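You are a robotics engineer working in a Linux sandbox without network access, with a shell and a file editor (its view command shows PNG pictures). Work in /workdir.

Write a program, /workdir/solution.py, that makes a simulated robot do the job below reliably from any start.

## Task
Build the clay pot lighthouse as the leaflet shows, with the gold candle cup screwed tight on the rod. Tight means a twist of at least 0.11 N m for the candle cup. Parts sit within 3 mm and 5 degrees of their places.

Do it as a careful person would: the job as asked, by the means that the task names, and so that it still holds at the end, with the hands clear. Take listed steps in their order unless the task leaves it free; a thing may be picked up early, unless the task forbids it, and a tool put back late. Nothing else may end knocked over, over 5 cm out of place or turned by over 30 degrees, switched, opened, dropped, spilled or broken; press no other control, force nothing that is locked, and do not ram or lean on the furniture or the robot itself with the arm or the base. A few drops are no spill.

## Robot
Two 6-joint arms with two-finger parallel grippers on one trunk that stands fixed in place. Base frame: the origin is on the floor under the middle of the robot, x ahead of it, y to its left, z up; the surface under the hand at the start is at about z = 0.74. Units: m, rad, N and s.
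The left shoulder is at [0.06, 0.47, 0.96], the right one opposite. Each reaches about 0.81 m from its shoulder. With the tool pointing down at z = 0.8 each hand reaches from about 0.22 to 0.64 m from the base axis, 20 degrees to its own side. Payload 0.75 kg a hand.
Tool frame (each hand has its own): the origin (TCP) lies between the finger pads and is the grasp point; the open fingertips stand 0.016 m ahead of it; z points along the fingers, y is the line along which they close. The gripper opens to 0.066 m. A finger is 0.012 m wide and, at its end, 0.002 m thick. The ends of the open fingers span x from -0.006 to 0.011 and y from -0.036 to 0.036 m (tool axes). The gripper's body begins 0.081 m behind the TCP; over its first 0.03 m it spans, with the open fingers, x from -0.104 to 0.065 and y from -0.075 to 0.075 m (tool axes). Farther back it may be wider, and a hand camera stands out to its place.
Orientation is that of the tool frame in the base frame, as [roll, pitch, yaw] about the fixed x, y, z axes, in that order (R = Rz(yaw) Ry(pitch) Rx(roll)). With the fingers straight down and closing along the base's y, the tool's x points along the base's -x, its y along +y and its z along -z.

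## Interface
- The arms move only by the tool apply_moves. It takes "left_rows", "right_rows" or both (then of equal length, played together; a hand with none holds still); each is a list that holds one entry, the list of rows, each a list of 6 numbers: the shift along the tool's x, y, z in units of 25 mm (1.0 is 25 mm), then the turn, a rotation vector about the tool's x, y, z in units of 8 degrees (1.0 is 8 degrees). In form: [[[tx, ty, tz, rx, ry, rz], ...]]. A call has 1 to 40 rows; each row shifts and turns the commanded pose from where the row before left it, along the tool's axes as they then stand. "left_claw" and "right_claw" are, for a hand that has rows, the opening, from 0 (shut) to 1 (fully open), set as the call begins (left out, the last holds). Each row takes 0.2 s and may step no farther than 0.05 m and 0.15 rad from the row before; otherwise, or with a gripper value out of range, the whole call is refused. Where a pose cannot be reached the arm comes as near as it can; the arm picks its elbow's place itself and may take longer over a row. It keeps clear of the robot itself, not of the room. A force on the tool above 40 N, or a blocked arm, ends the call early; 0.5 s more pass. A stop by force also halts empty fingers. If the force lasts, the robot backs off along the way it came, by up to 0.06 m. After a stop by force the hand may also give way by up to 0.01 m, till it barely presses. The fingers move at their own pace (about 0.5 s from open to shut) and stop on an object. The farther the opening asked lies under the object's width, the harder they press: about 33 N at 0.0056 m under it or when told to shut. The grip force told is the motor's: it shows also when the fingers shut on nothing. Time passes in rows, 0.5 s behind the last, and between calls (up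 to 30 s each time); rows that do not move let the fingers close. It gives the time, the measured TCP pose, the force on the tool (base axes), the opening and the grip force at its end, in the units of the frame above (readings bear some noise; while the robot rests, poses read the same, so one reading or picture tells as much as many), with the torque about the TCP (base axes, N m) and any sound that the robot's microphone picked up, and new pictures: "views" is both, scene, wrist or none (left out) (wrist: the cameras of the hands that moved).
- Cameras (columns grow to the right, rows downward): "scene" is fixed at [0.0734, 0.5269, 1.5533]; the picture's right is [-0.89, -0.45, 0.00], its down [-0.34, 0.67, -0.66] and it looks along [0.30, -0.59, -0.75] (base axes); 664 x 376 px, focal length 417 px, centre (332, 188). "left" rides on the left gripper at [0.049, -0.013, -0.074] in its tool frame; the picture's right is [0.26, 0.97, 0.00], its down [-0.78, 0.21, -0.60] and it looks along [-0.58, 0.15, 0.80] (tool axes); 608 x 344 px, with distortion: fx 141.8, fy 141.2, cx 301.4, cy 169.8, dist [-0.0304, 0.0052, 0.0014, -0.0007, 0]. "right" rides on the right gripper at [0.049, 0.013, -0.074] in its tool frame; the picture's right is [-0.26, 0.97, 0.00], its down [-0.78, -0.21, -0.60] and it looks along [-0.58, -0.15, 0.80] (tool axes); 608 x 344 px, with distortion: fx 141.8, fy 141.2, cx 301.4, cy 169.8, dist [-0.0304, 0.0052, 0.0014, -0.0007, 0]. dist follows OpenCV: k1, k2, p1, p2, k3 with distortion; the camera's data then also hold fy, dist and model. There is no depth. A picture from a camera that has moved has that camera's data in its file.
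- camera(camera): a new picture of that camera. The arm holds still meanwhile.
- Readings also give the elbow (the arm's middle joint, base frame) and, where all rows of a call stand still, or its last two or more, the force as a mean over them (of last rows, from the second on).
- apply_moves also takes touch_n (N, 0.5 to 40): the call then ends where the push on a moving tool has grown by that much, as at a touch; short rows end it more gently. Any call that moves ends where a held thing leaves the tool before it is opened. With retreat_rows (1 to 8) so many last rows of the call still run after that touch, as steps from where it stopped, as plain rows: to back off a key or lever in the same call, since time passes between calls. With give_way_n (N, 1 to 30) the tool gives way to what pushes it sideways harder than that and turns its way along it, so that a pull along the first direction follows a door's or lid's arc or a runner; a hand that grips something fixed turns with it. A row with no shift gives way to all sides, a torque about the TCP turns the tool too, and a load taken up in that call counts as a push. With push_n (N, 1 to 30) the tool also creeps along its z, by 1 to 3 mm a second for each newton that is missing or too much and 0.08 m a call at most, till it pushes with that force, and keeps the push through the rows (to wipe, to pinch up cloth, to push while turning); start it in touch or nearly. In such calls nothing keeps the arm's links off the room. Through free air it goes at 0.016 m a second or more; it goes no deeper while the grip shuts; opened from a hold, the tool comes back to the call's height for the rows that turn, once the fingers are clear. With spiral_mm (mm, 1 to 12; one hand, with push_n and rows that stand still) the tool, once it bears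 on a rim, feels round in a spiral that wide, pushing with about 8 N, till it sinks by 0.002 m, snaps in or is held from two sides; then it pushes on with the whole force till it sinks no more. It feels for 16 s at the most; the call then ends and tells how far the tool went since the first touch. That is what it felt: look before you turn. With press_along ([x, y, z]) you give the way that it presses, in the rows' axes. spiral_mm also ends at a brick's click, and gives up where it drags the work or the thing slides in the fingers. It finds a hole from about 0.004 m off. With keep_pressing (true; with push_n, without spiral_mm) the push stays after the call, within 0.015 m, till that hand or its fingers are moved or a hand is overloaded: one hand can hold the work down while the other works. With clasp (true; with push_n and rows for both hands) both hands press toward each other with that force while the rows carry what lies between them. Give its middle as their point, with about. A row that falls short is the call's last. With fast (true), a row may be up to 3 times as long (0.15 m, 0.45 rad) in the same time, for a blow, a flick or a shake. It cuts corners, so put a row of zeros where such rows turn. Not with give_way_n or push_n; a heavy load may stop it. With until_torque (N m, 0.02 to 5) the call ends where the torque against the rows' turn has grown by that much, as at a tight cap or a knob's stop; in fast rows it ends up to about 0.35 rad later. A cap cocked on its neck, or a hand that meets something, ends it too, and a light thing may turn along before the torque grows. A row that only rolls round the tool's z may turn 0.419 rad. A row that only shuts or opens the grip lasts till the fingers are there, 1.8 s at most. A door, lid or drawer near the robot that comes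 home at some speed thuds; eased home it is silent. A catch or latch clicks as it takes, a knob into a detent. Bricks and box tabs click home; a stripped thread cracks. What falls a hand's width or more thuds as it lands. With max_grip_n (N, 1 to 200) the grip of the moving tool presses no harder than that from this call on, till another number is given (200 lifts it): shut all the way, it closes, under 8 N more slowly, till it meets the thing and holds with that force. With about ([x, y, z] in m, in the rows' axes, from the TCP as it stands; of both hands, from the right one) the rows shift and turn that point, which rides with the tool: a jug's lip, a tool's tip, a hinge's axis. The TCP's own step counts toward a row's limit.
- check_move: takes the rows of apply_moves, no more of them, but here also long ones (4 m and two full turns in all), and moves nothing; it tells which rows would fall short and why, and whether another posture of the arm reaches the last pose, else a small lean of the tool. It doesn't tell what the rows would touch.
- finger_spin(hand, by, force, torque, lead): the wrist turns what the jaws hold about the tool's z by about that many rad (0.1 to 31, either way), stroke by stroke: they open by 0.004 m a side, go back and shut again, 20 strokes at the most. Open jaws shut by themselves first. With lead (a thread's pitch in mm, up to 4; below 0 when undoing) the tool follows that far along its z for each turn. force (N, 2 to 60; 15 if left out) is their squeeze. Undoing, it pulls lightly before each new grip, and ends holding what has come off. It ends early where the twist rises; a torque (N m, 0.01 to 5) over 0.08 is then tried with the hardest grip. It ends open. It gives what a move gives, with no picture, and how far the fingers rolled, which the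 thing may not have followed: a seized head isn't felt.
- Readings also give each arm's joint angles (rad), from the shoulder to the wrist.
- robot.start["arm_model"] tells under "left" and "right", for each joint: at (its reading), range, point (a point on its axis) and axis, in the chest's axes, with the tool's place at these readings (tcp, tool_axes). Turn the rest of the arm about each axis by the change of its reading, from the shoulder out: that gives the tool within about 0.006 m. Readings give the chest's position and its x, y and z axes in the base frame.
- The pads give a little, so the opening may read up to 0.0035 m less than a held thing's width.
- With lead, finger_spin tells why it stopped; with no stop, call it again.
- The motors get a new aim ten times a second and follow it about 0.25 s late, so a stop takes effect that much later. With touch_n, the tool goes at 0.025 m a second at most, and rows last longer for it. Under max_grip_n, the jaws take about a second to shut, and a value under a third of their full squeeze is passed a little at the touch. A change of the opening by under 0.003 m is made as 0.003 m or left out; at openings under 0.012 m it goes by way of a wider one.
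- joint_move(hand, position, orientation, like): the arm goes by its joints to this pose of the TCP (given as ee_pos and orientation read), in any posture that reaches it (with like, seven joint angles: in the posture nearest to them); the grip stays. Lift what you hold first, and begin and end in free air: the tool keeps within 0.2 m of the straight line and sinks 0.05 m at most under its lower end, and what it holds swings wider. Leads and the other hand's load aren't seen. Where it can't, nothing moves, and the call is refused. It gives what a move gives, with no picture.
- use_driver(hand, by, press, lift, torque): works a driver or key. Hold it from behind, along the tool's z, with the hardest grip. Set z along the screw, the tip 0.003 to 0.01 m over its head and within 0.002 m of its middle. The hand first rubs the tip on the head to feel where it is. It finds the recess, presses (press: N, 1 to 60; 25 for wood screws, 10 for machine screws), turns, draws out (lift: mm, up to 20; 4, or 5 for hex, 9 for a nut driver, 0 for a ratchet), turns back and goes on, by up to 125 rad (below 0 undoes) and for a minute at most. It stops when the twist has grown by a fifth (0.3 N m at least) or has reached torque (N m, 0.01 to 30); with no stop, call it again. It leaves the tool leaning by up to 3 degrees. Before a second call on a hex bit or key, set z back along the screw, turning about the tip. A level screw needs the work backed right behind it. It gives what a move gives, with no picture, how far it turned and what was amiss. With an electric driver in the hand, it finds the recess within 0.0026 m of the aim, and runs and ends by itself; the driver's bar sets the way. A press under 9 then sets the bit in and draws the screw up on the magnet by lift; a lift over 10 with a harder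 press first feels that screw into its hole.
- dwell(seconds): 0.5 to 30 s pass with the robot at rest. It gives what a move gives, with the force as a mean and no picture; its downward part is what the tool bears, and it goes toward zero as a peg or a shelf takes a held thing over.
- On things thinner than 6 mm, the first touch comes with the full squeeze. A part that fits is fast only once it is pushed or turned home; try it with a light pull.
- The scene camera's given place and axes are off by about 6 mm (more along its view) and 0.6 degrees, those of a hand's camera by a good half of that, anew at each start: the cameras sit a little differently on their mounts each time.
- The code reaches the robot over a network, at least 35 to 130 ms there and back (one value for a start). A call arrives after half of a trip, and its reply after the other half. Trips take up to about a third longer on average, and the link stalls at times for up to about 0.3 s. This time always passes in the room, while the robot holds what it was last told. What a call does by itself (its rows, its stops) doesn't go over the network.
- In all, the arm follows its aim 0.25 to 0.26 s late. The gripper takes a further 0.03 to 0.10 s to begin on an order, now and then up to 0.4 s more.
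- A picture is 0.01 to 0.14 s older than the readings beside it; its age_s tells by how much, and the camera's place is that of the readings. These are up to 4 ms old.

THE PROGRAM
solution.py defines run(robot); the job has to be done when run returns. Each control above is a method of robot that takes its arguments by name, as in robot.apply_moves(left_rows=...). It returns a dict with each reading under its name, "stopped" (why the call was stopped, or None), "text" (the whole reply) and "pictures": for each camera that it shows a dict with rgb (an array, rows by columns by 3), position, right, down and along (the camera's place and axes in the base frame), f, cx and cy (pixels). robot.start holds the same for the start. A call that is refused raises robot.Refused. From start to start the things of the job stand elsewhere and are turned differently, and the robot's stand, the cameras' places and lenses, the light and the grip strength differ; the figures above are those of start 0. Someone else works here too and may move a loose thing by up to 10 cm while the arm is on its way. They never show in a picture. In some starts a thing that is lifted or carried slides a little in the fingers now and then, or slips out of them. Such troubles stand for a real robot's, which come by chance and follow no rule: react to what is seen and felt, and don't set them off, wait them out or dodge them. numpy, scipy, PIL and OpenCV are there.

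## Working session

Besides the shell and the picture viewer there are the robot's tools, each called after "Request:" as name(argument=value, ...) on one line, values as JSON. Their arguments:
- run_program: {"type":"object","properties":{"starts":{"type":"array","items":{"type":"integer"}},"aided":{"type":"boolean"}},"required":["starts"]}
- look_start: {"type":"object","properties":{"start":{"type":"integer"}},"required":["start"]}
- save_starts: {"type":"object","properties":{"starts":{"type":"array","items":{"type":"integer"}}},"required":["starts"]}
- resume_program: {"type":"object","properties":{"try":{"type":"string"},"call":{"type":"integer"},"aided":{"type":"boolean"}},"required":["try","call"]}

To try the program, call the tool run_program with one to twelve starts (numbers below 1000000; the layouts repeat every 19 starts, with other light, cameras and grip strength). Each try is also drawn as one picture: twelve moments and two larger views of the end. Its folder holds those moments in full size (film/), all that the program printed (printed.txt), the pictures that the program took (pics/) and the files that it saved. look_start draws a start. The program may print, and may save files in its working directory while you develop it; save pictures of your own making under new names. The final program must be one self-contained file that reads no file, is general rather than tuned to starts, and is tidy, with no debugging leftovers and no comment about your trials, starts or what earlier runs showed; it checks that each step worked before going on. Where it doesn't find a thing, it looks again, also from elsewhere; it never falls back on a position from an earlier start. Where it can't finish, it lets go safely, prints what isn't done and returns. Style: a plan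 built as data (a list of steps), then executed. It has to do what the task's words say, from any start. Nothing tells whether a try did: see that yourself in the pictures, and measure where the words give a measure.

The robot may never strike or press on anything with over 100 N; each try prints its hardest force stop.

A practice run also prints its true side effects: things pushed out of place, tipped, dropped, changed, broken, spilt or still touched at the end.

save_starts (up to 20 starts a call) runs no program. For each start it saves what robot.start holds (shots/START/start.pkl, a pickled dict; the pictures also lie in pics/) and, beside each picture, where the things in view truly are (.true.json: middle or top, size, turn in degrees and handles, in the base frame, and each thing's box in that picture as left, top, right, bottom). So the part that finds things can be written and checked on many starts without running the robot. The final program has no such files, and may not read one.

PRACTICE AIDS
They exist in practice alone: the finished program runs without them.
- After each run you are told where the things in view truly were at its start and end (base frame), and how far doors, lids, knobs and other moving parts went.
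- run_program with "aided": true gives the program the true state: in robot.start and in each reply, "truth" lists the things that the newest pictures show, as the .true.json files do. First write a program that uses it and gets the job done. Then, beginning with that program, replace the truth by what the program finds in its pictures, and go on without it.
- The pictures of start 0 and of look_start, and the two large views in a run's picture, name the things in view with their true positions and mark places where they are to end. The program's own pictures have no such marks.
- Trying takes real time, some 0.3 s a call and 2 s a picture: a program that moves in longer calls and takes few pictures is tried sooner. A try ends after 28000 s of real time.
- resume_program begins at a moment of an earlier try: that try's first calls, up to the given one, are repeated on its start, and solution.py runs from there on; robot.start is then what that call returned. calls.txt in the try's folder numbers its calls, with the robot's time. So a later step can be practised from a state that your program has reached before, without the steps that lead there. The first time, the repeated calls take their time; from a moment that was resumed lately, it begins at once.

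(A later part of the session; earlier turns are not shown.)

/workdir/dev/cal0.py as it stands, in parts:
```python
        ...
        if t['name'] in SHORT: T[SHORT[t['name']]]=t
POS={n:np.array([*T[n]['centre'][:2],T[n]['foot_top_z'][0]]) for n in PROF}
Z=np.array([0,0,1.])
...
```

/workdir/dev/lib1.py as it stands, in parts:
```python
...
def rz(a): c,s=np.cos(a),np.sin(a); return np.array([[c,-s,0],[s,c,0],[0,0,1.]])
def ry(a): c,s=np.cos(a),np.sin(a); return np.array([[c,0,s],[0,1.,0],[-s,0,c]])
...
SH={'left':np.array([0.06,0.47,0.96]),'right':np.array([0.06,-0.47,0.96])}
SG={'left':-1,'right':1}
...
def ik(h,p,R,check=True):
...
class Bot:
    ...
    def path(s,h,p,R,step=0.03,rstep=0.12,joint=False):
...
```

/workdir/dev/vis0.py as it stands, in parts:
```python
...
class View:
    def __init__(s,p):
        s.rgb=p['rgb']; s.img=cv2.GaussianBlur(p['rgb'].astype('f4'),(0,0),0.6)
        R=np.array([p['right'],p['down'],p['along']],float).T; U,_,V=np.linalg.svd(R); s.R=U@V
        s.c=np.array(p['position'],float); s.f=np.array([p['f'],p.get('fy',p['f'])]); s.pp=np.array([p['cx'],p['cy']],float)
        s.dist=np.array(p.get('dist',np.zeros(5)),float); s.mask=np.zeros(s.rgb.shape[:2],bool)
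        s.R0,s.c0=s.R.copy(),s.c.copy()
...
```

View /workdir/tmp/o.png

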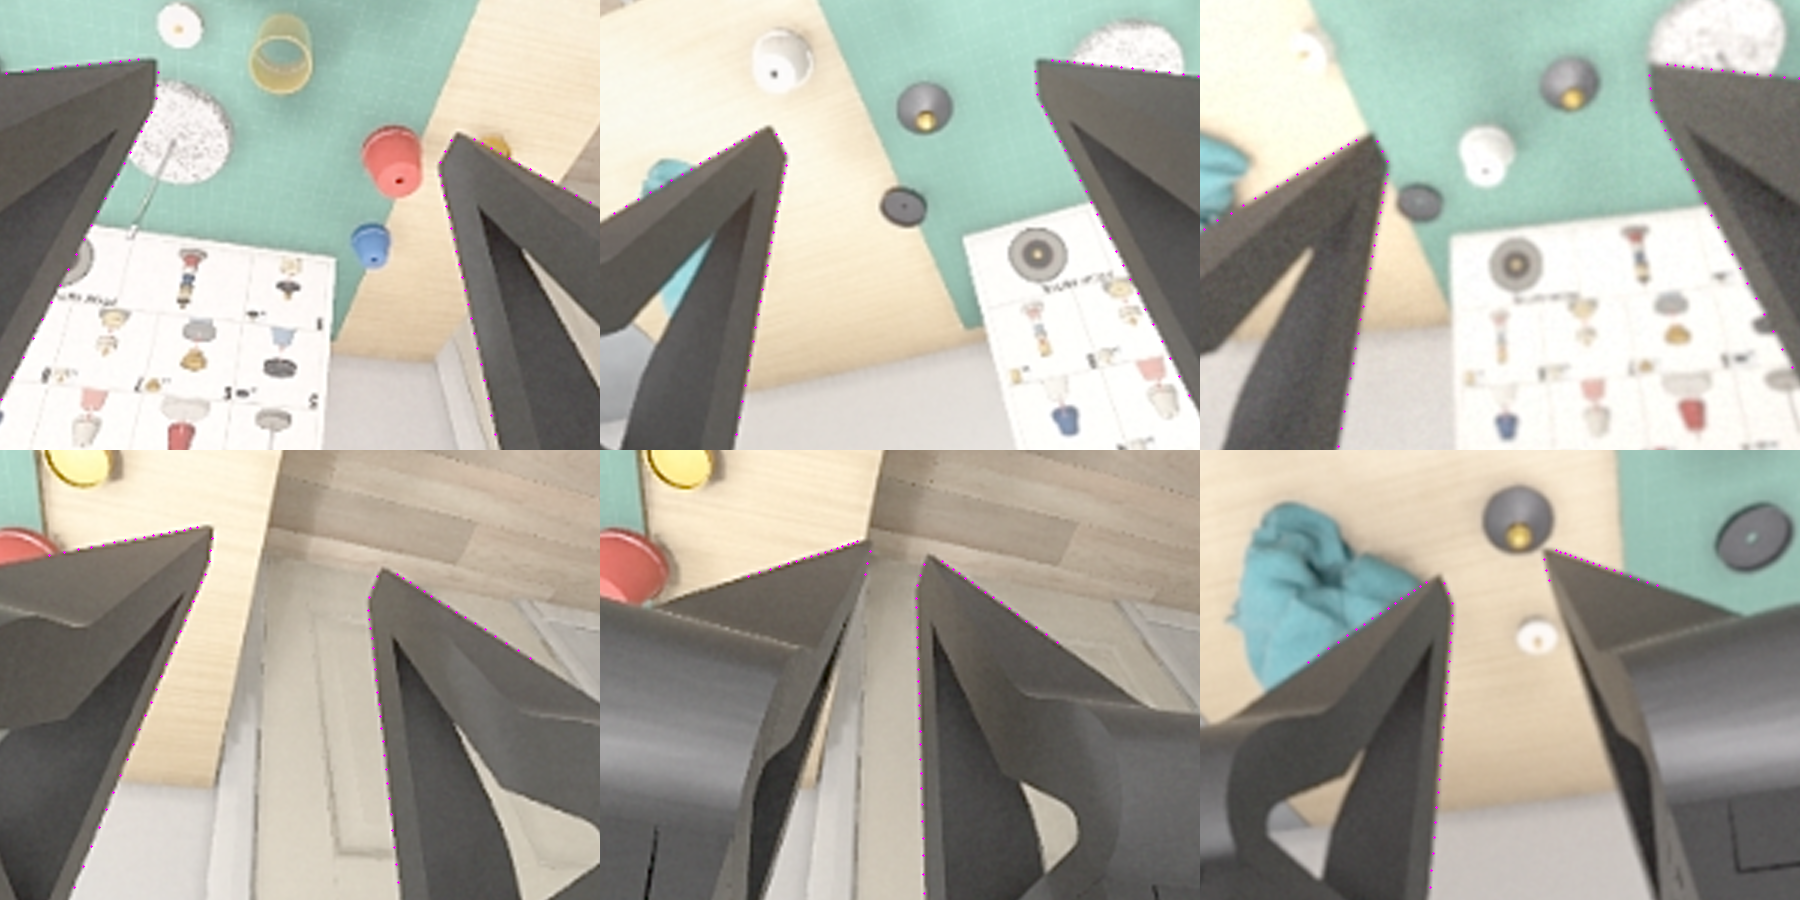

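```bash
cd /workdir; cat > dev/kin1.py <<'E'
import sys; sys.path.insert(0,'/workdir/dev')
from lib1 import *
from vis0 import *
from scipy.optimize import least_squares
E=pickle.load(open('tmp/err1.pkl','rb'));M=pickle.load(open('tmp/mounts.pkl','rb'))
def frames(h,q):
    s=SG[h];A=[];Z=np.array([0,0,1.]);R=rz(s*q[0]);S=SH[h]
    A.append((S,s*Z));A.append((S,R[:,1]));R=R@ry(q[1]);e=S+R@[0.0596,0,0.3];A.append((e,R[:,1]));R=R@ry(q[2]);w=e+R@[0,0,0.3]
    A.append((w,s*R[:,2]));R=R@rz(s*q[3]);A.append((w,R[:,1]));R=R@ry(q[4]);A.append((w,s*R[:,2]));R=R@rz(s*q[5])
    return A,w+0.2*R[:,2],R
def phi(h,q,kind):
    A,p,R=frames(h,q);C=[];N=[]
    tw=lambda o,a:np.r_[np.cross(a,p-o),a]
    for j,(o,a) in enumerate(A): C.append(tw(o,a));N.append(f'q{j}')
    if 'b' in kind:
        for k in range(3): C.append(np.r_[np.eye(3)[k],0,0,0]);N.append(f'b{k}')
    if 'B' in kind:
        for k in range(2): C.append(tw(SH[h],np.eye(3)[k]));N.append(f'B{k}')
    if 't' in kind:
        for k in range(3): C.append(np.r_[R[:,k],0,0,0]);N.append(f't{k}')
        for k in range(2): C.append(tw(p,R[:,k]));N.append(f'T{k}')
    if 'g' in kind:
        g=np.array([0,0,-9.8]);ms=[((A[1][0]+A[2][0])/2,0.8,1),((A[2][0]+A[3][0])/2,0.8,2),(A[3][0]+0.09*R[:,2],0.9,5)]
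        for j in(1,2,4):
            t=sum(np.cross(c-A[j][0],m*g)@A[j][1] for c,m,l in ms if l>=j);C.append(t*tw(*A[j]));N.append(f'g{j}')
    if 's' in kind:
        for j,(o,a) in enumerate(A): C.append(q[j]*tw(o,a));N.append(f's{j}')
    return np.array(C).T,N
if __name__=='__main__':
  for h in SH:
    D=[e for e in E if e[0]==h];m=M[2,h]
    c0=np.array([48.5,12.85*SG[h],-73.05])/1e3
    Y=[]
    for _,q,p,R,d,w in D:
        wm=R@m[3:];dm=R@(m[:3]-np.cross(m[3:],c0));Y.append(np.r_[d-dm,w-wm])
    Y=np.array(Y);W=np.array([1e3]*3+[300]*3)
    for kind in('','b','g','bg','bt','bBt','bBtg','bBtgs'):
        P=np.array([phi(h,e[1],kind)[0] for e in D]);N=phi(h,D[0][1],kind)[1]
        r=least_squares(lambda x:np.r_[((P@x-Y)*W).ravel(),x/0.05],np.zeros(len(N)),loss='cauchy')
        res=P@r.x-Y
        print(h,kind,'med',np.round(np.median(abs(res[:,:3]),0)*1e3,2),np.round(np.degrees(np.median(abs(res[:,3:]),0)),2),' '.join(f'{n}={v*1e3:.1f}' for n,v in zip(N,r.x)))
E
python3 dev/kin1.py
```

```text
left  med [0.62 0.58 0.21] [0.15 0.11 0.13] q0=28.3 q1=7.6 q2=-11.5 q3=-66.8 q4=0.2 q5=27.8
left b med [0.47 0.29 0.15] [0.15 0.14 0.12] q0=18.8 q1=5.0 q2=-9.3 q3=-65.7 q4=0.8 q5=18.0 b0=-2.0 b1=-3.9 b2=-0.6
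left g med [0.63 0.54 0.26] [0.15 0.11 0.13] q0=28.2 q1=9.9 q2=-9.7 q3=-66.7 q4=0.2 q5=27.7 g1=-0.3 g2=-0.6 g4=-1.3
left bg med [0.43 0.25 0.26] [0.17 0.12 0.12] q0=18.9 q1=6.5 q2=-7.8 q3=-65.7 q4=1.6 q5=18.0 b0=-2.2 b1=-3.7 b2=-0.6 g1=-0.1 g2=-0.9 g4=1.3
left bt med [0.24 0.27 0.17] [0.14 0.13 0.1 ] q0=17.3 q1=4.6 q2=-8.4 q3=-67.5 q4=0.9 q5=17.4 b0=-2.8 b1=-4.4 b2=-0.8 t0=-0.8 t1=-0.2 t2=-0.2 T0=3.3 T1=-0.6
left bBt med [0.26 0.24 0.21] [0.08 0.11 0.08] q0=17.8 q1=-8.5 q2=-7.3 q3=-68.9 q4=1.9 q5=18.5 b0=-2.3 b1=-4.6 b2=-0.8 B0=6.7 B1=10.4 t0=-0.8 t1=-0.1 t2=-0.1 T0=2.7 T1=-1.7
left bBtg med [0.24 0.27 0.24] [0.07 0.1  0.08] q0=17.8 q1=-6.0 q2=-6.9 q3=-68.8 q4=2.2 q5=18.5 b0=-2.5 b1=-4.4 b2=-0.7 B0=6.7 B1=10.1 t0=-0.8 t1=-0.1 t2=-0.0 T0=2.7 T1=-1.6 g1=-0.2 g2=-0.5 g4=0.3
left bBtgs med [0.23 0.21 0.24] [0.08 0.08 0.1 ] q0=17.0 q1=3.5 q2=7.9 q3=-68.3 q4=11.9 q5=17.6 b0=-2.1 b1=-5.1 b2=-2.2 B0=8.4 B1=11.5 t0=-0.7 t1=-0.1 t2=-1.5 T0=2.6 T1=-1.0 g1=-2.5 g2=0.2 g4=-13.8 s0=0.4 s1=6.4 s2=-8.4 s3=4.4 s4=-11.1 s5=0.8
right  med [1.29 0.87 0.75] [0.2  0.19 0.2 ] q0=13.2 q1=-11.5 q2=19.2 q3=-22.9 q4=-33.7 q5=-8.3
right b med [0.82 0.65 0.45] [0.17 0.16 0.18] q0=7.6 q1=-3.1 q2=5.5 q3=-22.1 q4=-28.4 q5=-14.0 b0=-4.5 b1=0.4 b2=0.1
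right g med [1.35 0.74 0.57] [0.19 0.14 0.2 ] q0=13.2 q1=-19.1 q2=22.0 q3=-23.1 q4=-32.7 q5=-8.0 g1=1.1 g2=-0.8 g4=-6.3
right bg med [0.75 0.7  0.48] [0.16 0.14 0.17] q0=7.5 q1=-11.1 q2=6.7 q3=-22.4 q4=-26.7 q5=-13.9 b0=-4.1 b1=0.7 b2=-0.8 g1=0.7 g2=0.2 g4=-1.1
right bt med [0.61 0.59 0.4 ] [0.15 0.18 0.13] q0=7.5 q1=-0.2 q2=2.9 q3=-19.0 q4=-25.6 q5=-16.2 b0=-4.0 b1=0.4 b2=1.9 t0=0.8 t1=-0.2 t2=1.1 T0=4.1 T1=-2.9
right bBt med [0.41 0.48 0.54] [0.09 0.15 0.11] q0=6.1 q1=0.5 q2=3.4 q3=-15.4 q4=-23.9 q5=-18.6 b0=-4.3 b1=1.0 b2=0.7 B0=-3.0 B1=-6.5 t0=0.7 t1=-0.2 t2=1.0 T0=1.0 T1=-2.5
right bBtg med [0.47 0.42 0.58] [0.09 0.15 0.1 ] q0=6.3 q1=-3.5 q2=8.6 q3=-15.0 q4=-23.3 q5=-18.5 b0=-4.1 b1=1.0 b2=0.5 B0=-3.5 B1=-6.5 t0=0.8 t1=-0.2 t2=1.4 T0=1.0 T1=-2.2 g1=0.3 g2=-1.6 g4=4.4
right bBtgs med [0.37 0.42 0.5 ] [0.08 0.14 0.08] q0=3.8 q1=-0.1 q2=6.5 q3=-15.6 q4=-25.6 q5=-17.4 b0=-2.7 b1=1.7 b2=1.0 B0=-2.8 B1=-7.1 t0=0.8 t1=-0.2 t2=2.2 T0=0.9 T1=-2.9 g1=-1.5 g2=0.4 g4=6.9 s0=5.1 s1=13.4 s2=1.3 s3=-1.4 s4=1.1 s5=0.7
```

```bash
cd /workdir; python3 - <<'E'
import sys; sys.path.insert(0,'/workdir/dev')
from lib1 import *
from vis0 import *
L=pickle.load(open('/workdir/runs/005_start2/log.pkl','rb'))
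for h in SH:
    C=[];W=[]
    for tag,r,c in L:
        if h in r.get('pictures',{}):
            v=View(r['pictures'][h]);p=np.array(r[h+'_ee_pos']);R=Rot.from_euler('xyz',r[h+'_orientation']).as_matrix()
            C.append(R.T@(v.c-p)*1e3);W.append(R.T@v.R)
    C=np.array(C);W=Rot.from_matrix(W);print(h,C.mean(0),C.std(0),(W*W.mean().inv()).as_rotvec().std(0)*1e3);print(np.round(C[:12],2).T)
# resting arm
print([r['left_ee_pos'] for t,r,c in L[120:132]])
print([r['left_joint angles'] for t,r,c in L[120:126]])
for t,r,c in L[-52:-40]:
    h='right';p=np.array(r[h+'_ee_pos']);R=Rot.from_euler('xyz',r[h+'_orientation']).as_matrix()
    print(np.round(1e3*(ik(h,p,R,False)-ik(h,*c[h],False)),1), np.round(1e3*(np.array(r[h+'_joint angles'])[[0,1,3,4,5,6]]-ik(h,p,R,False)),1))
E
```

```text
left [ 48.4467 -12.8204 -73.4782] [0.2064 0.1731 0.1491] [0.8939 0.6653 0.6762]
[[ 48.12  48.14  48.6   48.27  48.61  48.46  48.57  48.34  48.44  48.48  48.78  48.32]
 [-12.85 -12.79 -12.71 -13.02 -12.86 -12.89 -12.56 -12.78 -13.17 -12.79 -12.86 -12.71]
 [-73.28 -73.66 -73.39 -73.36 -73.46 -73.47 -73.26 -73.29 -73.37 -73.7  -73.39 -73.26]]
right [ 48.1869  12.8451 -72.478 ] [0.2072 0.1456 0.1639] [0.6858 0.8604 0.6263]
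[[ 48.04  48.02  48.23  48.12  48.15  48.14  48.49  48.3   47.83  48.38  48.39  47.85]
 [ 12.94  12.84  12.92  12.61  12.66  12.76  12.84  12.48  12.84  12.69  12.58  12.74]
 [-72.68 -72.55 -72.41 -72.49 -72.52 -72.45 -72.47 -72.6  -72.71 -72.25 -72.44 -72.49]]
[[0.3307, 0.3796, 0.9998], [0.3307, 0.3796, 0.9998], [0.3307, 0.3796, 0.9998], [0.3307, 0.3796, 0.9998], [0.3307, 0.3796, 0.9998], [0.3307, 0.3796, 0.9998], [0.3307, 0.3796, 0.9998], [0.3307, 0.3796, 0.9998], [0.3307, 0.3796, 0.9998], [0.3307, 0.3796, 0.9998], [0.3307, 0.3796, 0.9998], [0.3307, 0.3796, 0.9998]]
[[0.318, -0.22, 0.0, 2.014, 0.007, 1.349, 0.314], [0.318, -0.22, 0.0, 2.014, 0.007, 1.349, 0.314], [0.318, -0.22, 0.0, 2.014, 0.007, 1.349, 0.314], [0.318, -0.22, 0.0, 2.014, 0.007, 1.349, 0.314], [0.318, -0.22, 0.0, 2.014, 0.007, 1.349, 0.314], [0.318, -0.22, 0.0, 2.014, 0.007, 1.349, 0.314]]
[  2.  -15.4   7.7  -3.9   4.8   2.2] [-0.2  0.1  0.3  1.5 -0.2 -2.6]
[  0.9 -14.8   5.9   0.7   3.8  -1.5] [ 0.   0.6  0.1 -0.1  0.7 -0.9]
[  3.3 -12.6   2.9  -2.4   3.6   0.4] [-0.4  0.3  0.1 -1.  -1.  -1.7]
[  2.2 -14.7   4.4   0.    0.   -0.1] [ 0.7  0.4 -0.4  0.6  0.5 -1.2]
[  1.8 -10.6   3.8  -2.    2.5  -0.4] [ 0.1  1.3 -1.8  0.7  3.  -2.9]
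[ -0.4 -12.1   0.4   3.5   3.2  -4.5] [ 0.3  0.8 -0.3 -0.9  0.4 -0.9]
[ 1.7 -8.3 -1.5  0.8 11.2 -2. ] [ 0.2  2.1 -0.5 -0.2  0.3 -1.4]
[  1.2 -10.2  -3.7  -1.7   9.3  -2.3] [-0.3  1.9 -0.3 -0.7  0.2 -0.1]
[ 3.4 -7.8 -1.7  0.3 10.9 -0.1] [-0.5  1.5 -0.3 -0.6  0.7 -0.2]
[ 4.  -4.7 -1.6  1.8  9.7  2.7] [-0.2  0.5  1.6 -0.2 -1.1 -1. ]
[ 2.9 -3.4  2.1  2.6 10.8  2.3] [-1.1  1.1 -0.1  1.  -0.2 -3.7]
[ 4.4 -1.4  3.6  5.3  6.4 -5.2] [-0.6  1.2  0.4  1.3 -0.9 -1.2]
```

```bash
mkdir -p /workdir/src; cd /workdir/src; cat > a_geom.py <<'E'
"""Builds the clay pot lighthouse with two arms and their hand cameras."""
import itertools
from dataclasses import dataclass, field

import cv2
import numpy as np
from scipy.spatial.transform import Rotation

MM = 1e-3
DEG = np.pi / 180
UP = np.array([0.0, 0.0, 1.0])


# ---------------------------------------------------------------- geometry

def unit(v):
    return v / np.maximum(np.linalg.norm(v, axis=-1, keepdims=True), 1e-12)


def length(v):
    return float(np.linalg.norm(v))


def rot(w):
    return cv2.Rodrigues(np.asarray(w, float))[0]


def rotvec(R):
    return Rotation.from_matrix(R).as_rotvec()


def rot_y(a):
    c, s = np.cos(a), np.sin(a)
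    return np.array([[c, 0, s], [0, 1, 0], [-s, 0, c]])


def rot_z(a):
    c, s = np.cos(a), np.sin(a)
    return np.array([[c, -s, 0], [s, c, 0], [0, 0, 1]])


def skew(v):
    return np.array([[0, -v[2], v[1]], [v[2], 0, -v[0]], [-v[1], v[0], 0]])


def angle(a, b):
    return float(np.arccos(np.clip(unit(a) @ unit(b), -1, 1)))


def swing(a, b):
    """The shortest rotation that turns direction a into direction b."""
    return rot(unit(np.cross(a, b)) * angle(a, b))


def across(axis):
    """Two unit vectors square to the axis and to each other."""
    u = unit(np.cross(axis, [0, 1.0, 0] if abs(axis[1]) < 0.9 else [1.0, 0, 0]))
    return u, np.cross(axis, u)


def heading(azimuth):
    return np.array([np.cos(azimuth), np.sin(azimuth), 0.0])


def tool_axes(azimuth, lean):
    """Tool pointing down, leaning ahead along the azimuth, its camera trailing."""
    return rot_z(azimuth) @ rot_y(-lean) @ np.diag([-1.0, 1.0, -1.0])


@dataclass
class Pose:
    p: np.ndarray
    R: np.ndarray

    def __call__(self, points):
        return np.asarray(points) @ self.R.T + self.p

    def __matmul__(self, other):
        return Pose(self(other.p), self.R @ other.R)

    def inverse(self):
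        return Pose(-self.R.T @ self.p, self.R.T)

    def shifted(self, d):
        return Pose(self.p + d, self.R)

    def nudged(self, twist):
        return Pose(self.p + twist[:3], rot(twist[3:6]) @ self.R)

    def to(self, other):
        """The twist that leads from this pose to the other."""
        return np.r_[other.p - self.p, rotvec(other.R @ self.R.T)]

    @property
    def axis(self):
        return self.R[:, 2]


def upright(p, axis=UP):
    return Pose(np.array(p, float), swing(UP, axis) if axis @ UP > -0.999 else rot_y(np.pi))


def carry_over(lever):
    """Turns a twist about one point into the same twist about a point that lever away."""
    return np.block([[np.eye(3), -skew(lever)], [np.zeros((3, 3)), np.eye(3)]])
E
cat > b_parts.py <<'E'


# ---------------------------------------------------------------- the parts

class Shape:
    """A solid of revolution, given by its profile (radius, height) in mm."""

    def __init__(self, profile, plain=()):
        self.profile = np.array(profile, float) * MM
        self.radius, self.height = self.profile.max(0)
        self.rings = [i for i, (r, _) in enumerate(profile)
                      if r > 0 and i not in plain and profile.index(profile[i]) == i]

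    def hides(self, pose, points, eye, skin=0.4 * MM):
        """Which of the lines from the points to the eye run through the surface."""
        far = np.linalg.norm(eye - points, axis=1)[:, None]
        way, start = (eye - points) / far, points - pose.p
        z, dz = (start @ pose.axis)[:, None], (way @ pose.axis)[:, None]
        ss = (start * start).sum(1)[:, None] - z * z
        sw = (start * way).sum(1)[:, None] - z * dz
        ww = 1 - dz * dz
        (r0, z0), (r1, z1) = self.profile[:-1].T, self.profile[1:].T
        flat = abs(z1 - z0) < 1e-5
        t = (z0[flat] - z) / np.where(abs(dz) < 1e-9, 1e-9, dz)
        rr = ss + 2 * t * sw + t * t * ww
        hit = ((t > skin) & (t < far) & ((rr - r0[flat] ** 2) * (rr - r1[flat] ** 2) < 0)).any(1)
        r0, z0, r1, z1 = r0[~flat], z0[~flat], r1[~flat], z1[~flat]
        slope = (r1 - r0) / (z1 - z0)
        r = r0 + slope * (z - z0)
        a, b, c = ww - (slope * dz) ** 2, sw - r * slope * dz, ss - r * r
        a = np.where(abs(a) < 1e-9, 1e-9, a)
        disc = b * b - a * c
        for sign in (-1, 1):
            t = (sign * np.sqrt(np.maximum(disc, 0)) - b) / a
            h = z + t * dz
            hit |= ((disc > 1e-9 * abs(a)) & (t > skin) & (t < far) & ((h - z0) * (h - z1) < 0)).any(1)
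        return hit

    def outline(self, pose, eye, step):
        """Points and tangents of the rings and side lines that show from the eye,
        and for each the side on which it borders the background (0: on neither)."""
        axis, e = pose.axis, eye - pose.p
        ez = e @ axis
        off = max(length(e - ez * axis), 1e-6)
        u = unit(e - ez * axis) if off > 1e-5 else across(axis)[0]
        v = np.cross(axis, u)
        points, tangents = [], []
        for r, z in self.profile[self.rings]:
            n = int(np.clip(2 * np.pi * r / step, 8, 140))
            a = (np.arange(n)[:, None] + 0.5) * 2 * np.pi / n
            points.append(pose.p + z * axis + r * (np.cos(a) * u + np.sin(a) * v))
            tangents.append(np.cos(a) * v - np.sin(a) * u)
        for (r0, z0), (r1, z1) in zip(self.profile[:-1], self.profile[1:]):
            if z1 - z0 < 1.5 * MM:
                continue
            slope = (r1 - r0) / (z1 - z0)
            c = (r0 + slope * (ez - z0)) / off
            if abs(c) < 0.98:
                n = int(np.clip((z1 - z0) * off / length(e) / step, 1, 50))
                t = (np.arange(n)[:, None] + 0.5) / n
                for sign in (1, -1):
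                    out = c * u + sign * np.sqrt(1 - c * c) * v
                    points.append(pose.p + (z0 + t * (z1 - z0)) * axis + (r0 + t * (r1 - r0)) * out)
                    tangents.append(np.tile(unit(axis + slope * out), (n, 1)))
        points, tangents = np.vstack(points), np.vstack(tangents)
        shown = ~self.hides(pose, points, eye)
        points, tangents = points[shown], tangents[shown]
        ray = unit(points - eye)
        side = unit(np.cross(ray, tangents)) * 0.2 * step
        behind = points + 0.2 * ray
        covered = self.hides(pose, np.vstack([behind + side, behind - side]), eye).reshape(2, -1)
        return points, tangents, covered[1].astype(int) - covered[0].astype(int)


def pot(height, rim, collar, shoulder, top):
    return Shape([(0, 0), (rim, 0), (rim, collar), (shoulder, collar), (top, height), (4, height),
                  (4, height - 3), (0, height - 3)], plain=(3, 6))


SHAPES = {
    "base": Shape([(0, 0), (58, 0), (58, 19), (3, 19), (3, 161.3), (0, 161.3)], plain=(3,)),
    "red": pot(56, 32.5, 10, 29.5, 22.5),
    "white": pot(48, 29, 10, 26, 19.2),
    "blue": pot(40, 25.5, 10, 22.3, 16),
    "saucer": Shape([(4, 0), (30, 0), (30, 12), (27.5, 12), (27.5, 3), (4, 3), (4, 0)], plain=(0, 4)),
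    "cup": Shape([(0, 0), (8, 0), (8, 13), (21.5, 13), (21.5, 23), (19.5, 23), (19.5, 16), (0, 16)], plain=(2, 6)),
    "candle": Shape([(0, 0), (19, 0), (19, 16), (1.5, 16), (3.8, 21), (3.3, 26), (0, 33)], plain=(3, 4, 5)),
    "tube": Shape([(23.3, 0), (25.4, 0), (25.4, 61), (23.3, 61), (23.3, 0)], plain=(0,)),
    "roof": Shape([(0, 0), (22, 0), (22, 8), (30, 8), (30, 9.3), (5, 27.7), (8.3, 27.8), (8.3, 37.8), (4, 42), (0, 42)],
                  plain=(2, 5, 8)),
}
E
cat > c_arm.py <<'E'


# ---------------------------------------------------------------- the arms

ELBOW_OFFSET, UPPER_ARM, FOREARM, HAND = 0.0596, 0.3, 0.3, 0.2
JOINT_LOW = np.array([-3.0, -1.7, 0.36, -1.6, 0.28, -2.95])
JOINT_HIGH = np.array([3.0, 1.18, 2.95, 1.6, 2.12, 2.95])
FULL_OPENING = 0.066
# How far the arm may differ from its readings: joint zeros, place and tilt of the
# shoulder, place and tilt of the tool, sag of shoulder, elbow and wrist.
FLAW_SIGMA = np.array([0.02, 0.015, 0.02, 0.05, 0.035, 0.04, 0.004, 0.004, 0.003, 0.006, 0.006,
                       0.001, 0.001, 0.001, 0.004, 0.004, 0.01, 0.01, 0.01])
# Straight edges of a finger: (x, outward from the pad, z) of both ends, in the tool's frame.
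FINGER_EDGES = np.array([[(-1.61, 0.14, 15), (-23.91, 6.19, -48)], [(-1.5, 0, 16.17), (7.5, 0, 16.6)],
                         [(8.76, 2.88, 15), (16.52, 18.05, -22)]]) * MM
FINGER_HULLS = [np.array(h) * MM for h in (
    [(-2, 0, 16.5), (8.5, 0, 16.5), (-2, 2.5, 16.5), (8.5, 2.5, 16.5),
     (-27, 6, -56), (26, 6, -56), (-27, 32, -56), (24, 32, -56)],
    [(-27, 6, -52), (-27, 34, -52), (24, 5, -38), (24, 28, -38), (34, 6, -52), (34, 32, -52),
     (34, 6, -60), (34, 34, -60), (-27, 6, -81), (-27, 36, -81), (24, 6, -81), (24, 36, -81)])]


class Halt(Exception):
    """A step cannot go on as it is."""


def read_pose(reply, name):
    return Pose(np.array(reply[name + "_ee_pos"], float),
                Rotation.from_euler("xyz", reply[name + "_orientation"]).as_matrix())


class Arm:
    """Kinematics of one arm, as read and as calibrated, and what it was last told."""

    def __init__(self, name, start):
        self.name = name
        self.sign = 1 if name == "right" else -1
        self.shoulder = np.array(start["chest position"]) + start["arm_model"][name]["point"][1]
        self.flaws = np.zeros(len(FLAW_SIGMA))
        self.aim = read_pose(start, name)
        self.lag = {1: np.array([2, 11, 8, 5, 0, 7]) * MM, -1: np.array([-4, -24, -8, -7, -9, -2]) * MM}
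        self.take(start)
        self.mount = self.aim.inverse() @ camera_pose(start["pictures"][name])

    def take(self, reply):
        self.q = self.inverse(read_pose(reply, self.name))
        self.width = reply[self.name + "_width"]
        self.force = np.array(reply[self.name + "_contact_force"])

    def chain(self, q):
        """Elbow, wrist and tool as the motors tell them."""
        R = rot_z(self.sign * q[0]) @ rot_y(q[1])
        elbow = self.shoulder + R @ [ELBOW_OFFSET, 0, UPPER_ARM]
        R = R @ rot_y(q[2])
        wrist = elbow + FOREARM * R[:, 2]
        R = R @ rot_z(self.sign * q[3]) @ rot_y(q[4]) @ rot_z(self.sign * q[5])
        return elbow, wrist, Pose(wrist + HAND * R[:, 2], R)

    def forward(self, q):
        return self.chain(q)[2]

    def inverse(self, pose):
        """Joint angles for a pose as read; beyond reach, those of the stretched arm."""
        w = pose.p - HAND * pose.axis - self.shoulder
        upper, kink = np.hypot(ELBOW_OFFSET, UPPER_ARM), np.arctan2(ELBOW_OFFSET, UPPER_ARM)
        bend = np.arccos(np.clip((w @ w - upper ** 2 - FOREARM ** 2) / (2 * upper * FOREARM), -1, 1))
        pan = np.arctan2(w[1], w[0])
        lift = (np.arctan2(np.hypot(w[0], w[1]), w[2]) - kink
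                - np.arctan2(FOREARM * np.sin(bend), upper + FOREARM * np.cos(bend)))
        M = (rot_z(pan) @ rot_y(lift + bend + kink)).T @ pose.R
        return np.array([self.sign * pan, lift, bend + kink, self.sign * np.arctan2(M[1, 2], M[0, 2]),
                         np.arccos(np.clip(M[2, 2], -1, 1)), self.sign * np.arctan2(M[2, 1], -M[2, 0])])

    def true_pose(self, q=None, flaws=None):
        """Where the tool is at these readings, by the calibration."""
        q = self.q if q is None else q
        f = self.flaws if flaws is None else flaws
        fore = q[1] + q[2]
        sag = f[16:19] * np.sin([q[1], fore, fore + q[4]])
        tool = self.forward(q + f[:6] + [0, sag[0], sag[1], 0, sag[2], 0])
        tilt = rot([f[9], f[10], 0])
        stand = Pose(self.shoulder + f[6:9] - tilt @ self.shoulder, tilt)
        return stand @ tool @ Pose(f[11:14], rot([f[14], f[15], 0]))

    def flaw_jacobian(self, q=None):
        here = self.true_pose(q)
        return np.array([here.to(self.true_pose(q, self.flaws + d)) / 1e-5
                         for d in np.eye(len(self.flaws)) * 1e-5]).T

    def solve(self, pose):
        """The readings at which the tool truly has this pose, or None."""
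        q = self.inverse(pose) - self.flaws[:6]
        for _ in range(4):
            q = q + self.inverse(pose) - self.inverse(self.true_pose(q))
        fits = np.all((q > JOINT_LOW) & (q < JOINT_HIGH))
        return q if fits and length(self.true_pose(q).p - pose.p) < 0.2 * MM else None

    def bearing(self, p):
        return float(np.arctan2(p[1] - self.shoulder[1], p[0] - self.shoulder[0]))

    def finger_hulls(self, width=None):
        half = [0, (self.width if width is None else width) / 2, 0]
        return [(hull + half) * [1, side, 1] for side in (1, -1) for hull in FINGER_HULLS]
E
cat > d_view.py <<'E'


# ---------------------------------------------------------------- pictures

def camera_pose(picture):
    u, _, v = np.linalg.svd(np.array([picture["right"], picture["down"], picture["along"]], float).T)
    return Pose(np.array(picture["position"], float), u @ v)


class View:
    """A picture with its lens, its camera's pose and a mask of what the hands cover."""

    def __init__(self, picture, pose=None):
        self.pose = camera_pose(picture) if pose is None else pose
        self.raw = np.asarray(picture["rgb"], np.float32)
        self.image = cv2.GaussianBlur(self.raw, (0, 0), 0.6)
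        self.focal = np.array([picture["f"], picture.get("fy", picture["f"])], float)
        self.centre = np.array([picture["cx"], picture["cy"]], float)
        self.dist = np.array(picture.get("dist", np.zeros(5)), float)
        self.mask = np.zeros(self.raw.shape[:2], np.uint8)

    def depth(self, points):
        return (points - self.pose.p) @ self.pose.axis

    def project(self, points):
        local = (points - self.pose.p) @ self.pose.R
        xy = local[..., :2] / np.maximum(local[..., 2:], 1e-4)
        xy /= np.maximum(np.linalg.norm(xy, axis=-1, keepdims=True) / 4, 1)
        x, y = xy[..., 0], xy[..., 1]
        k1, k2, p1, p2, k3 = self.dist
        rr = x * x + y * y
        gain = 1 + rr * (k1 + rr * (k2 + rr * k3))
        return np.stack([x * gain + 2 * p1 * x * y + p2 * (rr + 2 * x * x),
                         y * gain + 2 * p2 * x * y + p1 * (rr + 2 * y * y)], -1) * self.focal + self.centre

    def rays(self, pixels):
        lens = np.array([[self.focal[0], 0, self.centre[0]], [0, self.focal[1], self.centre[1]], [0, 0, 1]])
        xy = cv2.undistortPoints(np.asarray(pixels, float).reshape(-1, 1, 2), lens, self.dist)[:, 0]
        return unit(np.c_[xy, np.ones(len(xy))]) @ self.pose.R.T

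    def pixel_size(self, point):
        """Metres that a pixel spans at a point."""
        return max(self.depth(point), 0.5 * length(point - self.pose.p)) / self.focal[0]

    def cover(self, corners, margin=2):
        """Masks the convex body with these corners."""
        pairs = np.array(list(itertools.combinations(corners, 2)))
        points = (pairs[:, :1] + np.linspace(0, 1, 9)[:, None] * (pairs[:, 1:] - pairs[:, :1])).reshape(-1, 3)
        points = points[self.depth(points) > 4 * MM]
        if len(points) > 2:
            hull = cv2.convexHull(np.round(self.project(points)).astype(np.int32))
            cv2.fillConvexPoly(self.mask, hull, 1)
            cv2.polylines(self.mask, [hull], True, 1, 2 * margin + 1)

    def clear(self, pixels):
        rows, cols = self.mask.shape
        x, y = pixels[..., 0], pixels[..., 1]
        inside = (x > 2) & (x < cols - 3) & (y > 2) & (y < rows - 3)
        return inside & (self.mask[np.clip(y + 0.5, 0, rows - 1).astype(int),
                                   np.clip(x + 0.5, 0, cols - 1).astype(int)] == 0)

    def sample(self, pixels, image=None):
        grid = pixels.reshape(len(pixels), -1, 2).astype(np.float32)
        values = cv2.remap(self.image if image is None else image, grid, None, cv2.INTER_LINEAR,
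                           borderMode=cv2.BORDER_REPLICATE)
        return values.reshape(*pixels.shape[:-1], -1)

    def edge_frames(self, points, tangents):
        """Pixels and normals of edge points, and how far a shift of each moves it along its normal."""
        steps = np.concatenate([tangents[None], np.tile(np.eye(3)[:, None], (1, len(points), 1))]) * 1e-5
        pixels = self.project(points)
        moved = (self.project(points + steps) - pixels) / 1e-5
        normals = unit(moved[0])[:, ::-1] * [-1, 1]
        return pixels, normals, (moved[1:] * normals).sum(2).T

    def edges_near(self, pixels, normals, reach):
        """Offsets and contrasts of the edges that cross each normal within reach pixels."""
        s = np.arange(-reach - 1, reach + 1.01, 0.5)
        along = normals[:, ::-1] * [1, -1]
        grid = (pixels[:, None, None] + s[:, None, None] * normals[:, None, None]
                + np.array([-1.3, 0, 1.3])[:, None] * along[:, None, None])
        colour = self.sample(grid).mean(2)
        change = colour[:, 2:] - colour[:, :-2]
        g = np.linalg.norm(change - 0.5 * change.mean(2, keepdims=True), axis=2)
        before, mid, after = g[:, :-2], g[:, 1:-1], g[:, 2:]
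        offsets = s[2:-2] + 0.25 * (before - after) / np.minimum(before - 2 * mid + after, -1e-6)
        peak = (mid >= before) & (mid > after)
        return np.where(peak, offsets, 0), np.where(peak, mid, 0)


def align(rows, offsets, contrast, weight, info, pull, widths):
    """Fits linear rows to the edges found, under a Gaussian prior, narrowing the tolerance.
    Gives the step, and each row's matched offset and share."""
    x = np.zeros(rows.shape[1])
    strength = contrast ** 2 / (contrast ** 2 + 6.0 ** 2) * np.sqrt(contrast / (contrast.max(1, keepdims=True) + 1e-6))
    for width in widths:
        odds = strength * np.exp(-0.5 * ((offsets - (rows @ x)[:, None]) / width) ** 2)
        total = odds.sum(1) + 1e-9
        target = (odds * offsets).sum(1) / total
        share = total / (total + 0.12)
        w = weight * share / max(width, 0.5) ** 2
        x = np.linalg.solve(rows.T @ (rows * w[:, None]) + info, rows.T @ (w * target) + pull)
    return x, target, share


@dataclass
class Sighting:
    """What one picture tells about the pose of one thing."""
    pose: Pose
    info: np.ndarray
    pull: np.ndarray
    support: float
    count: int
    misfit: float


def visible_outline(view, shape, pose, blockers, spacing=2.0):
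    middle = pose([0, 0, shape.height / 2])
    points, tangents, side = shape.outline(pose, view.pose.p, spacing * view.pixel_size(middle))
    keep = view.clear(view.project(points)) & (view.depth(points) > 0.02)
    for other, other_pose in blockers:
        if keep.any():
            keep[keep] = ~other.hides(other_pose, points[keep], view.pose.p)
    return points[keep], tangents[keep], side[keep]


def fit_outline(view, shape, start, prior, cov, blockers, reaches=(5, 3, 2, 2)):
    """Lays a shape's outline on the picture's edges. The last three unknowns take up
    the blur's swelling and a common shift of the edges."""
    pose, extra = start, np.zeros(3)
    info = np.zeros((9, 9))
    info[:6, :6], info[6:, 6:] = np.linalg.inv(cov), np.diag([0.15 ** -2, 0.1 ** -2, 0.1 ** -2])
    for reach in reaches:
        points, tangents, side = visible_outline(view, shape, pose, blockers)
        if np.count_nonzero(side) < 10:
            return None
        pixels, normals, gain = view.edge_frames(points, tangents)
        offsets, contrast = view.edges_near(pixels, normals, reach)
        rows = np.c_[gain, np.cross(points - pose.p, gain), side, normals]
        offsets = offsets - (rows[:, 6:] @ extra)[:, None]
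        weight = np.where(side == 0, 0.4, 1.0)
        widths = np.geomspace(reach / 2, max(reach / 5, 0.5), 4)
        x, target, share = align(rows, offsets, contrast, weight, info,
                                 info @ np.r_[pose.to(prior), -extra], widths)
        pose, extra = pose.nudged(x), extra + x[6:]
    error = target - rows @ x
    w = weight * share / 0.5 ** 2
    H, g = rows.T @ (rows * w[:, None]), rows.T @ (w * error)
    H[6:, 6:] += info[6:, 6:]
    g[6:] -= info[6:, 6:] @ extra
    drop = H[:6, 6:] @ np.linalg.inv(H[6:, 6:])
    rim = side != 0
    return Sighting(pose, H[:6, :6] - drop @ H[6:, :6], g[:6] - drop @ g[6:],
                    float(np.mean((share[rim] > 0.6) & (abs(error[rim]) < 0.8))), int(rim.sum()),
                    float(np.sqrt(np.average(error ** 2, weights=share + 1e-9))))


def best_shift(view, shape, pose, cov, blockers):
    """Slides the outline over the picture, as far as the pose is in doubt, to where it meets most edges."""
    points, tangents, side = visible_outline(view, shape, pose, blockers, 3.0)
    if np.count_nonzero(side) < 8:
        return pose
    middle = points.mean(0)
    axes = np.array(across(unit(middle - view.pose.p)))
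    lateral = axes @ carry_over(middle - pose.p)[:3]
    spread = lateral @ cov @ lateral.T
    size = view.pixel_size(middle)
    span = min(3 * np.sqrt(np.linalg.eigvalsh(spread)[1]), 24 * size)
    if span < 2.5 * size:
        return pose
    ticks = np.linspace(-span, span, 2 * int(span / size / 1.5) + 3)
    grid = np.stack(np.meshgrid(ticks, ticks), -1).reshape(-1, 2)
    _, normals, _ = view.edge_frames(points, tangents)
    pixels = view.project(points + (grid @ axes)[:, None])
    along = normals[:, ::-1] * [1, -1]
    cross, parallel = (np.linalg.norm(view.sample(pixels + 1.5 * d) - view.sample(pixels - 1.5 * d), axis=2)
                       for d in (normals, along))
    score = np.where(view.clear(pixels), (cross - parallel) / (cross + parallel + 20), 0.15)
    score = np.average(score, axis=1, weights=np.where(side == 0, 0.4, 1.0))
    doubt = ((grid @ np.linalg.inv(spread)) * grid).sum(1)
    return pose.shifted(grid[np.argmax(score - 0.008 * doubt)] @ axes)


def calibrate_mount(arm, pictures):
    """Finds the camera's true place on the hand from the edges of the open fingers."""
    share = [(i, (k + 0.5) / n) for i, n in enumerate((24, 4, 16)) for k in range(n)]
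    one = np.array([FINGER_EDGES[i, 0] + t * (FINGER_EDGES[i, 1] - FINGER_EDGES[i, 0]) for i, t in share])
    ways = unit(np.array([FINGER_EDGES[i, 1] - FINGER_EDGES[i, 0] for i, _ in share]))
    mirror = np.array([1, -1, 1])
    one = one + [0, arm.width / 2, 0]
    points, tangents = np.vstack([one, one * mirror]), np.vstack([ways, ways * mirror])
    core = np.array([3 * MM, arm.width / 2 + 4 * MM, -10 * MM])
    cores = np.repeat([core, core * mirror], len(one), 0)
    weight = np.tile([3.0 if i == 1 else 1.0 for i, _ in share], 2)
    given = arm.mount
    views = [View(picture, given) for picture in pictures]
    pixels, normals, _ = views[0].edge_frames(points, tangents)
    normals = normals * np.sign(((pixels - views[0].project(cores)) * normals).sum(1))[:, None]
    shifts = np.stack(np.meshgrid(*[np.arange(-12, 12.1, 1.2) * MM] * 3), -1).reshape(-1, 3)
    pixels = views[0].project(points - shifts[:, None])
    score = 0
    for view in views:
        light = np.log(cv2.GaussianBlur(view.image.max(2), (0, 0), 1.0) + 20)
        step = view.sample(pixels + 1.5 * normals, light) - view.sample(pixels - 1.5 * normals, light)
        score = score + np.minimum(step[..., 0], 0.6) @ weight
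    mount = given.shifted(shifts[np.argmax(score)])
    info = np.diag(np.repeat([0.004, 0.004], 3) ** -2.0)
    for reach in (4, 3, 2, 2):
        found = []
        for view in views:
            view.pose = mount
            pixels, normals, gain = view.edge_frames(points, tangents)
            found.append((-np.c_[gain, np.cross(points - mount.p, gain)], *view.edges_near(pixels, normals, reach)))
        rows, offsets, contrast = (np.vstack(column) for column in zip(*found))
        x, _, _ = align(rows, offsets, contrast, 2.0, info, info @ mount.to(given), np.geomspace(reach / 2, 0.5, 4))
        mount = mount.nudged(x)
    arm.mount = mount
E
cat > e_map.py <<'E'


# ---------------------------------------------------------------- what is where

TABLE_TOP, BOARD_TOP = 0.740, 0.749
VIEW_SIGMA = np.array([0.4 * MM] * 3 + [0.1 * DEG] * 3)


def spread(shift, turn):
    return np.diag(np.r_[np.broadcast_to(shift, 3), np.broadcast_to(turn, 3)] ** 2.0)


@dataclass
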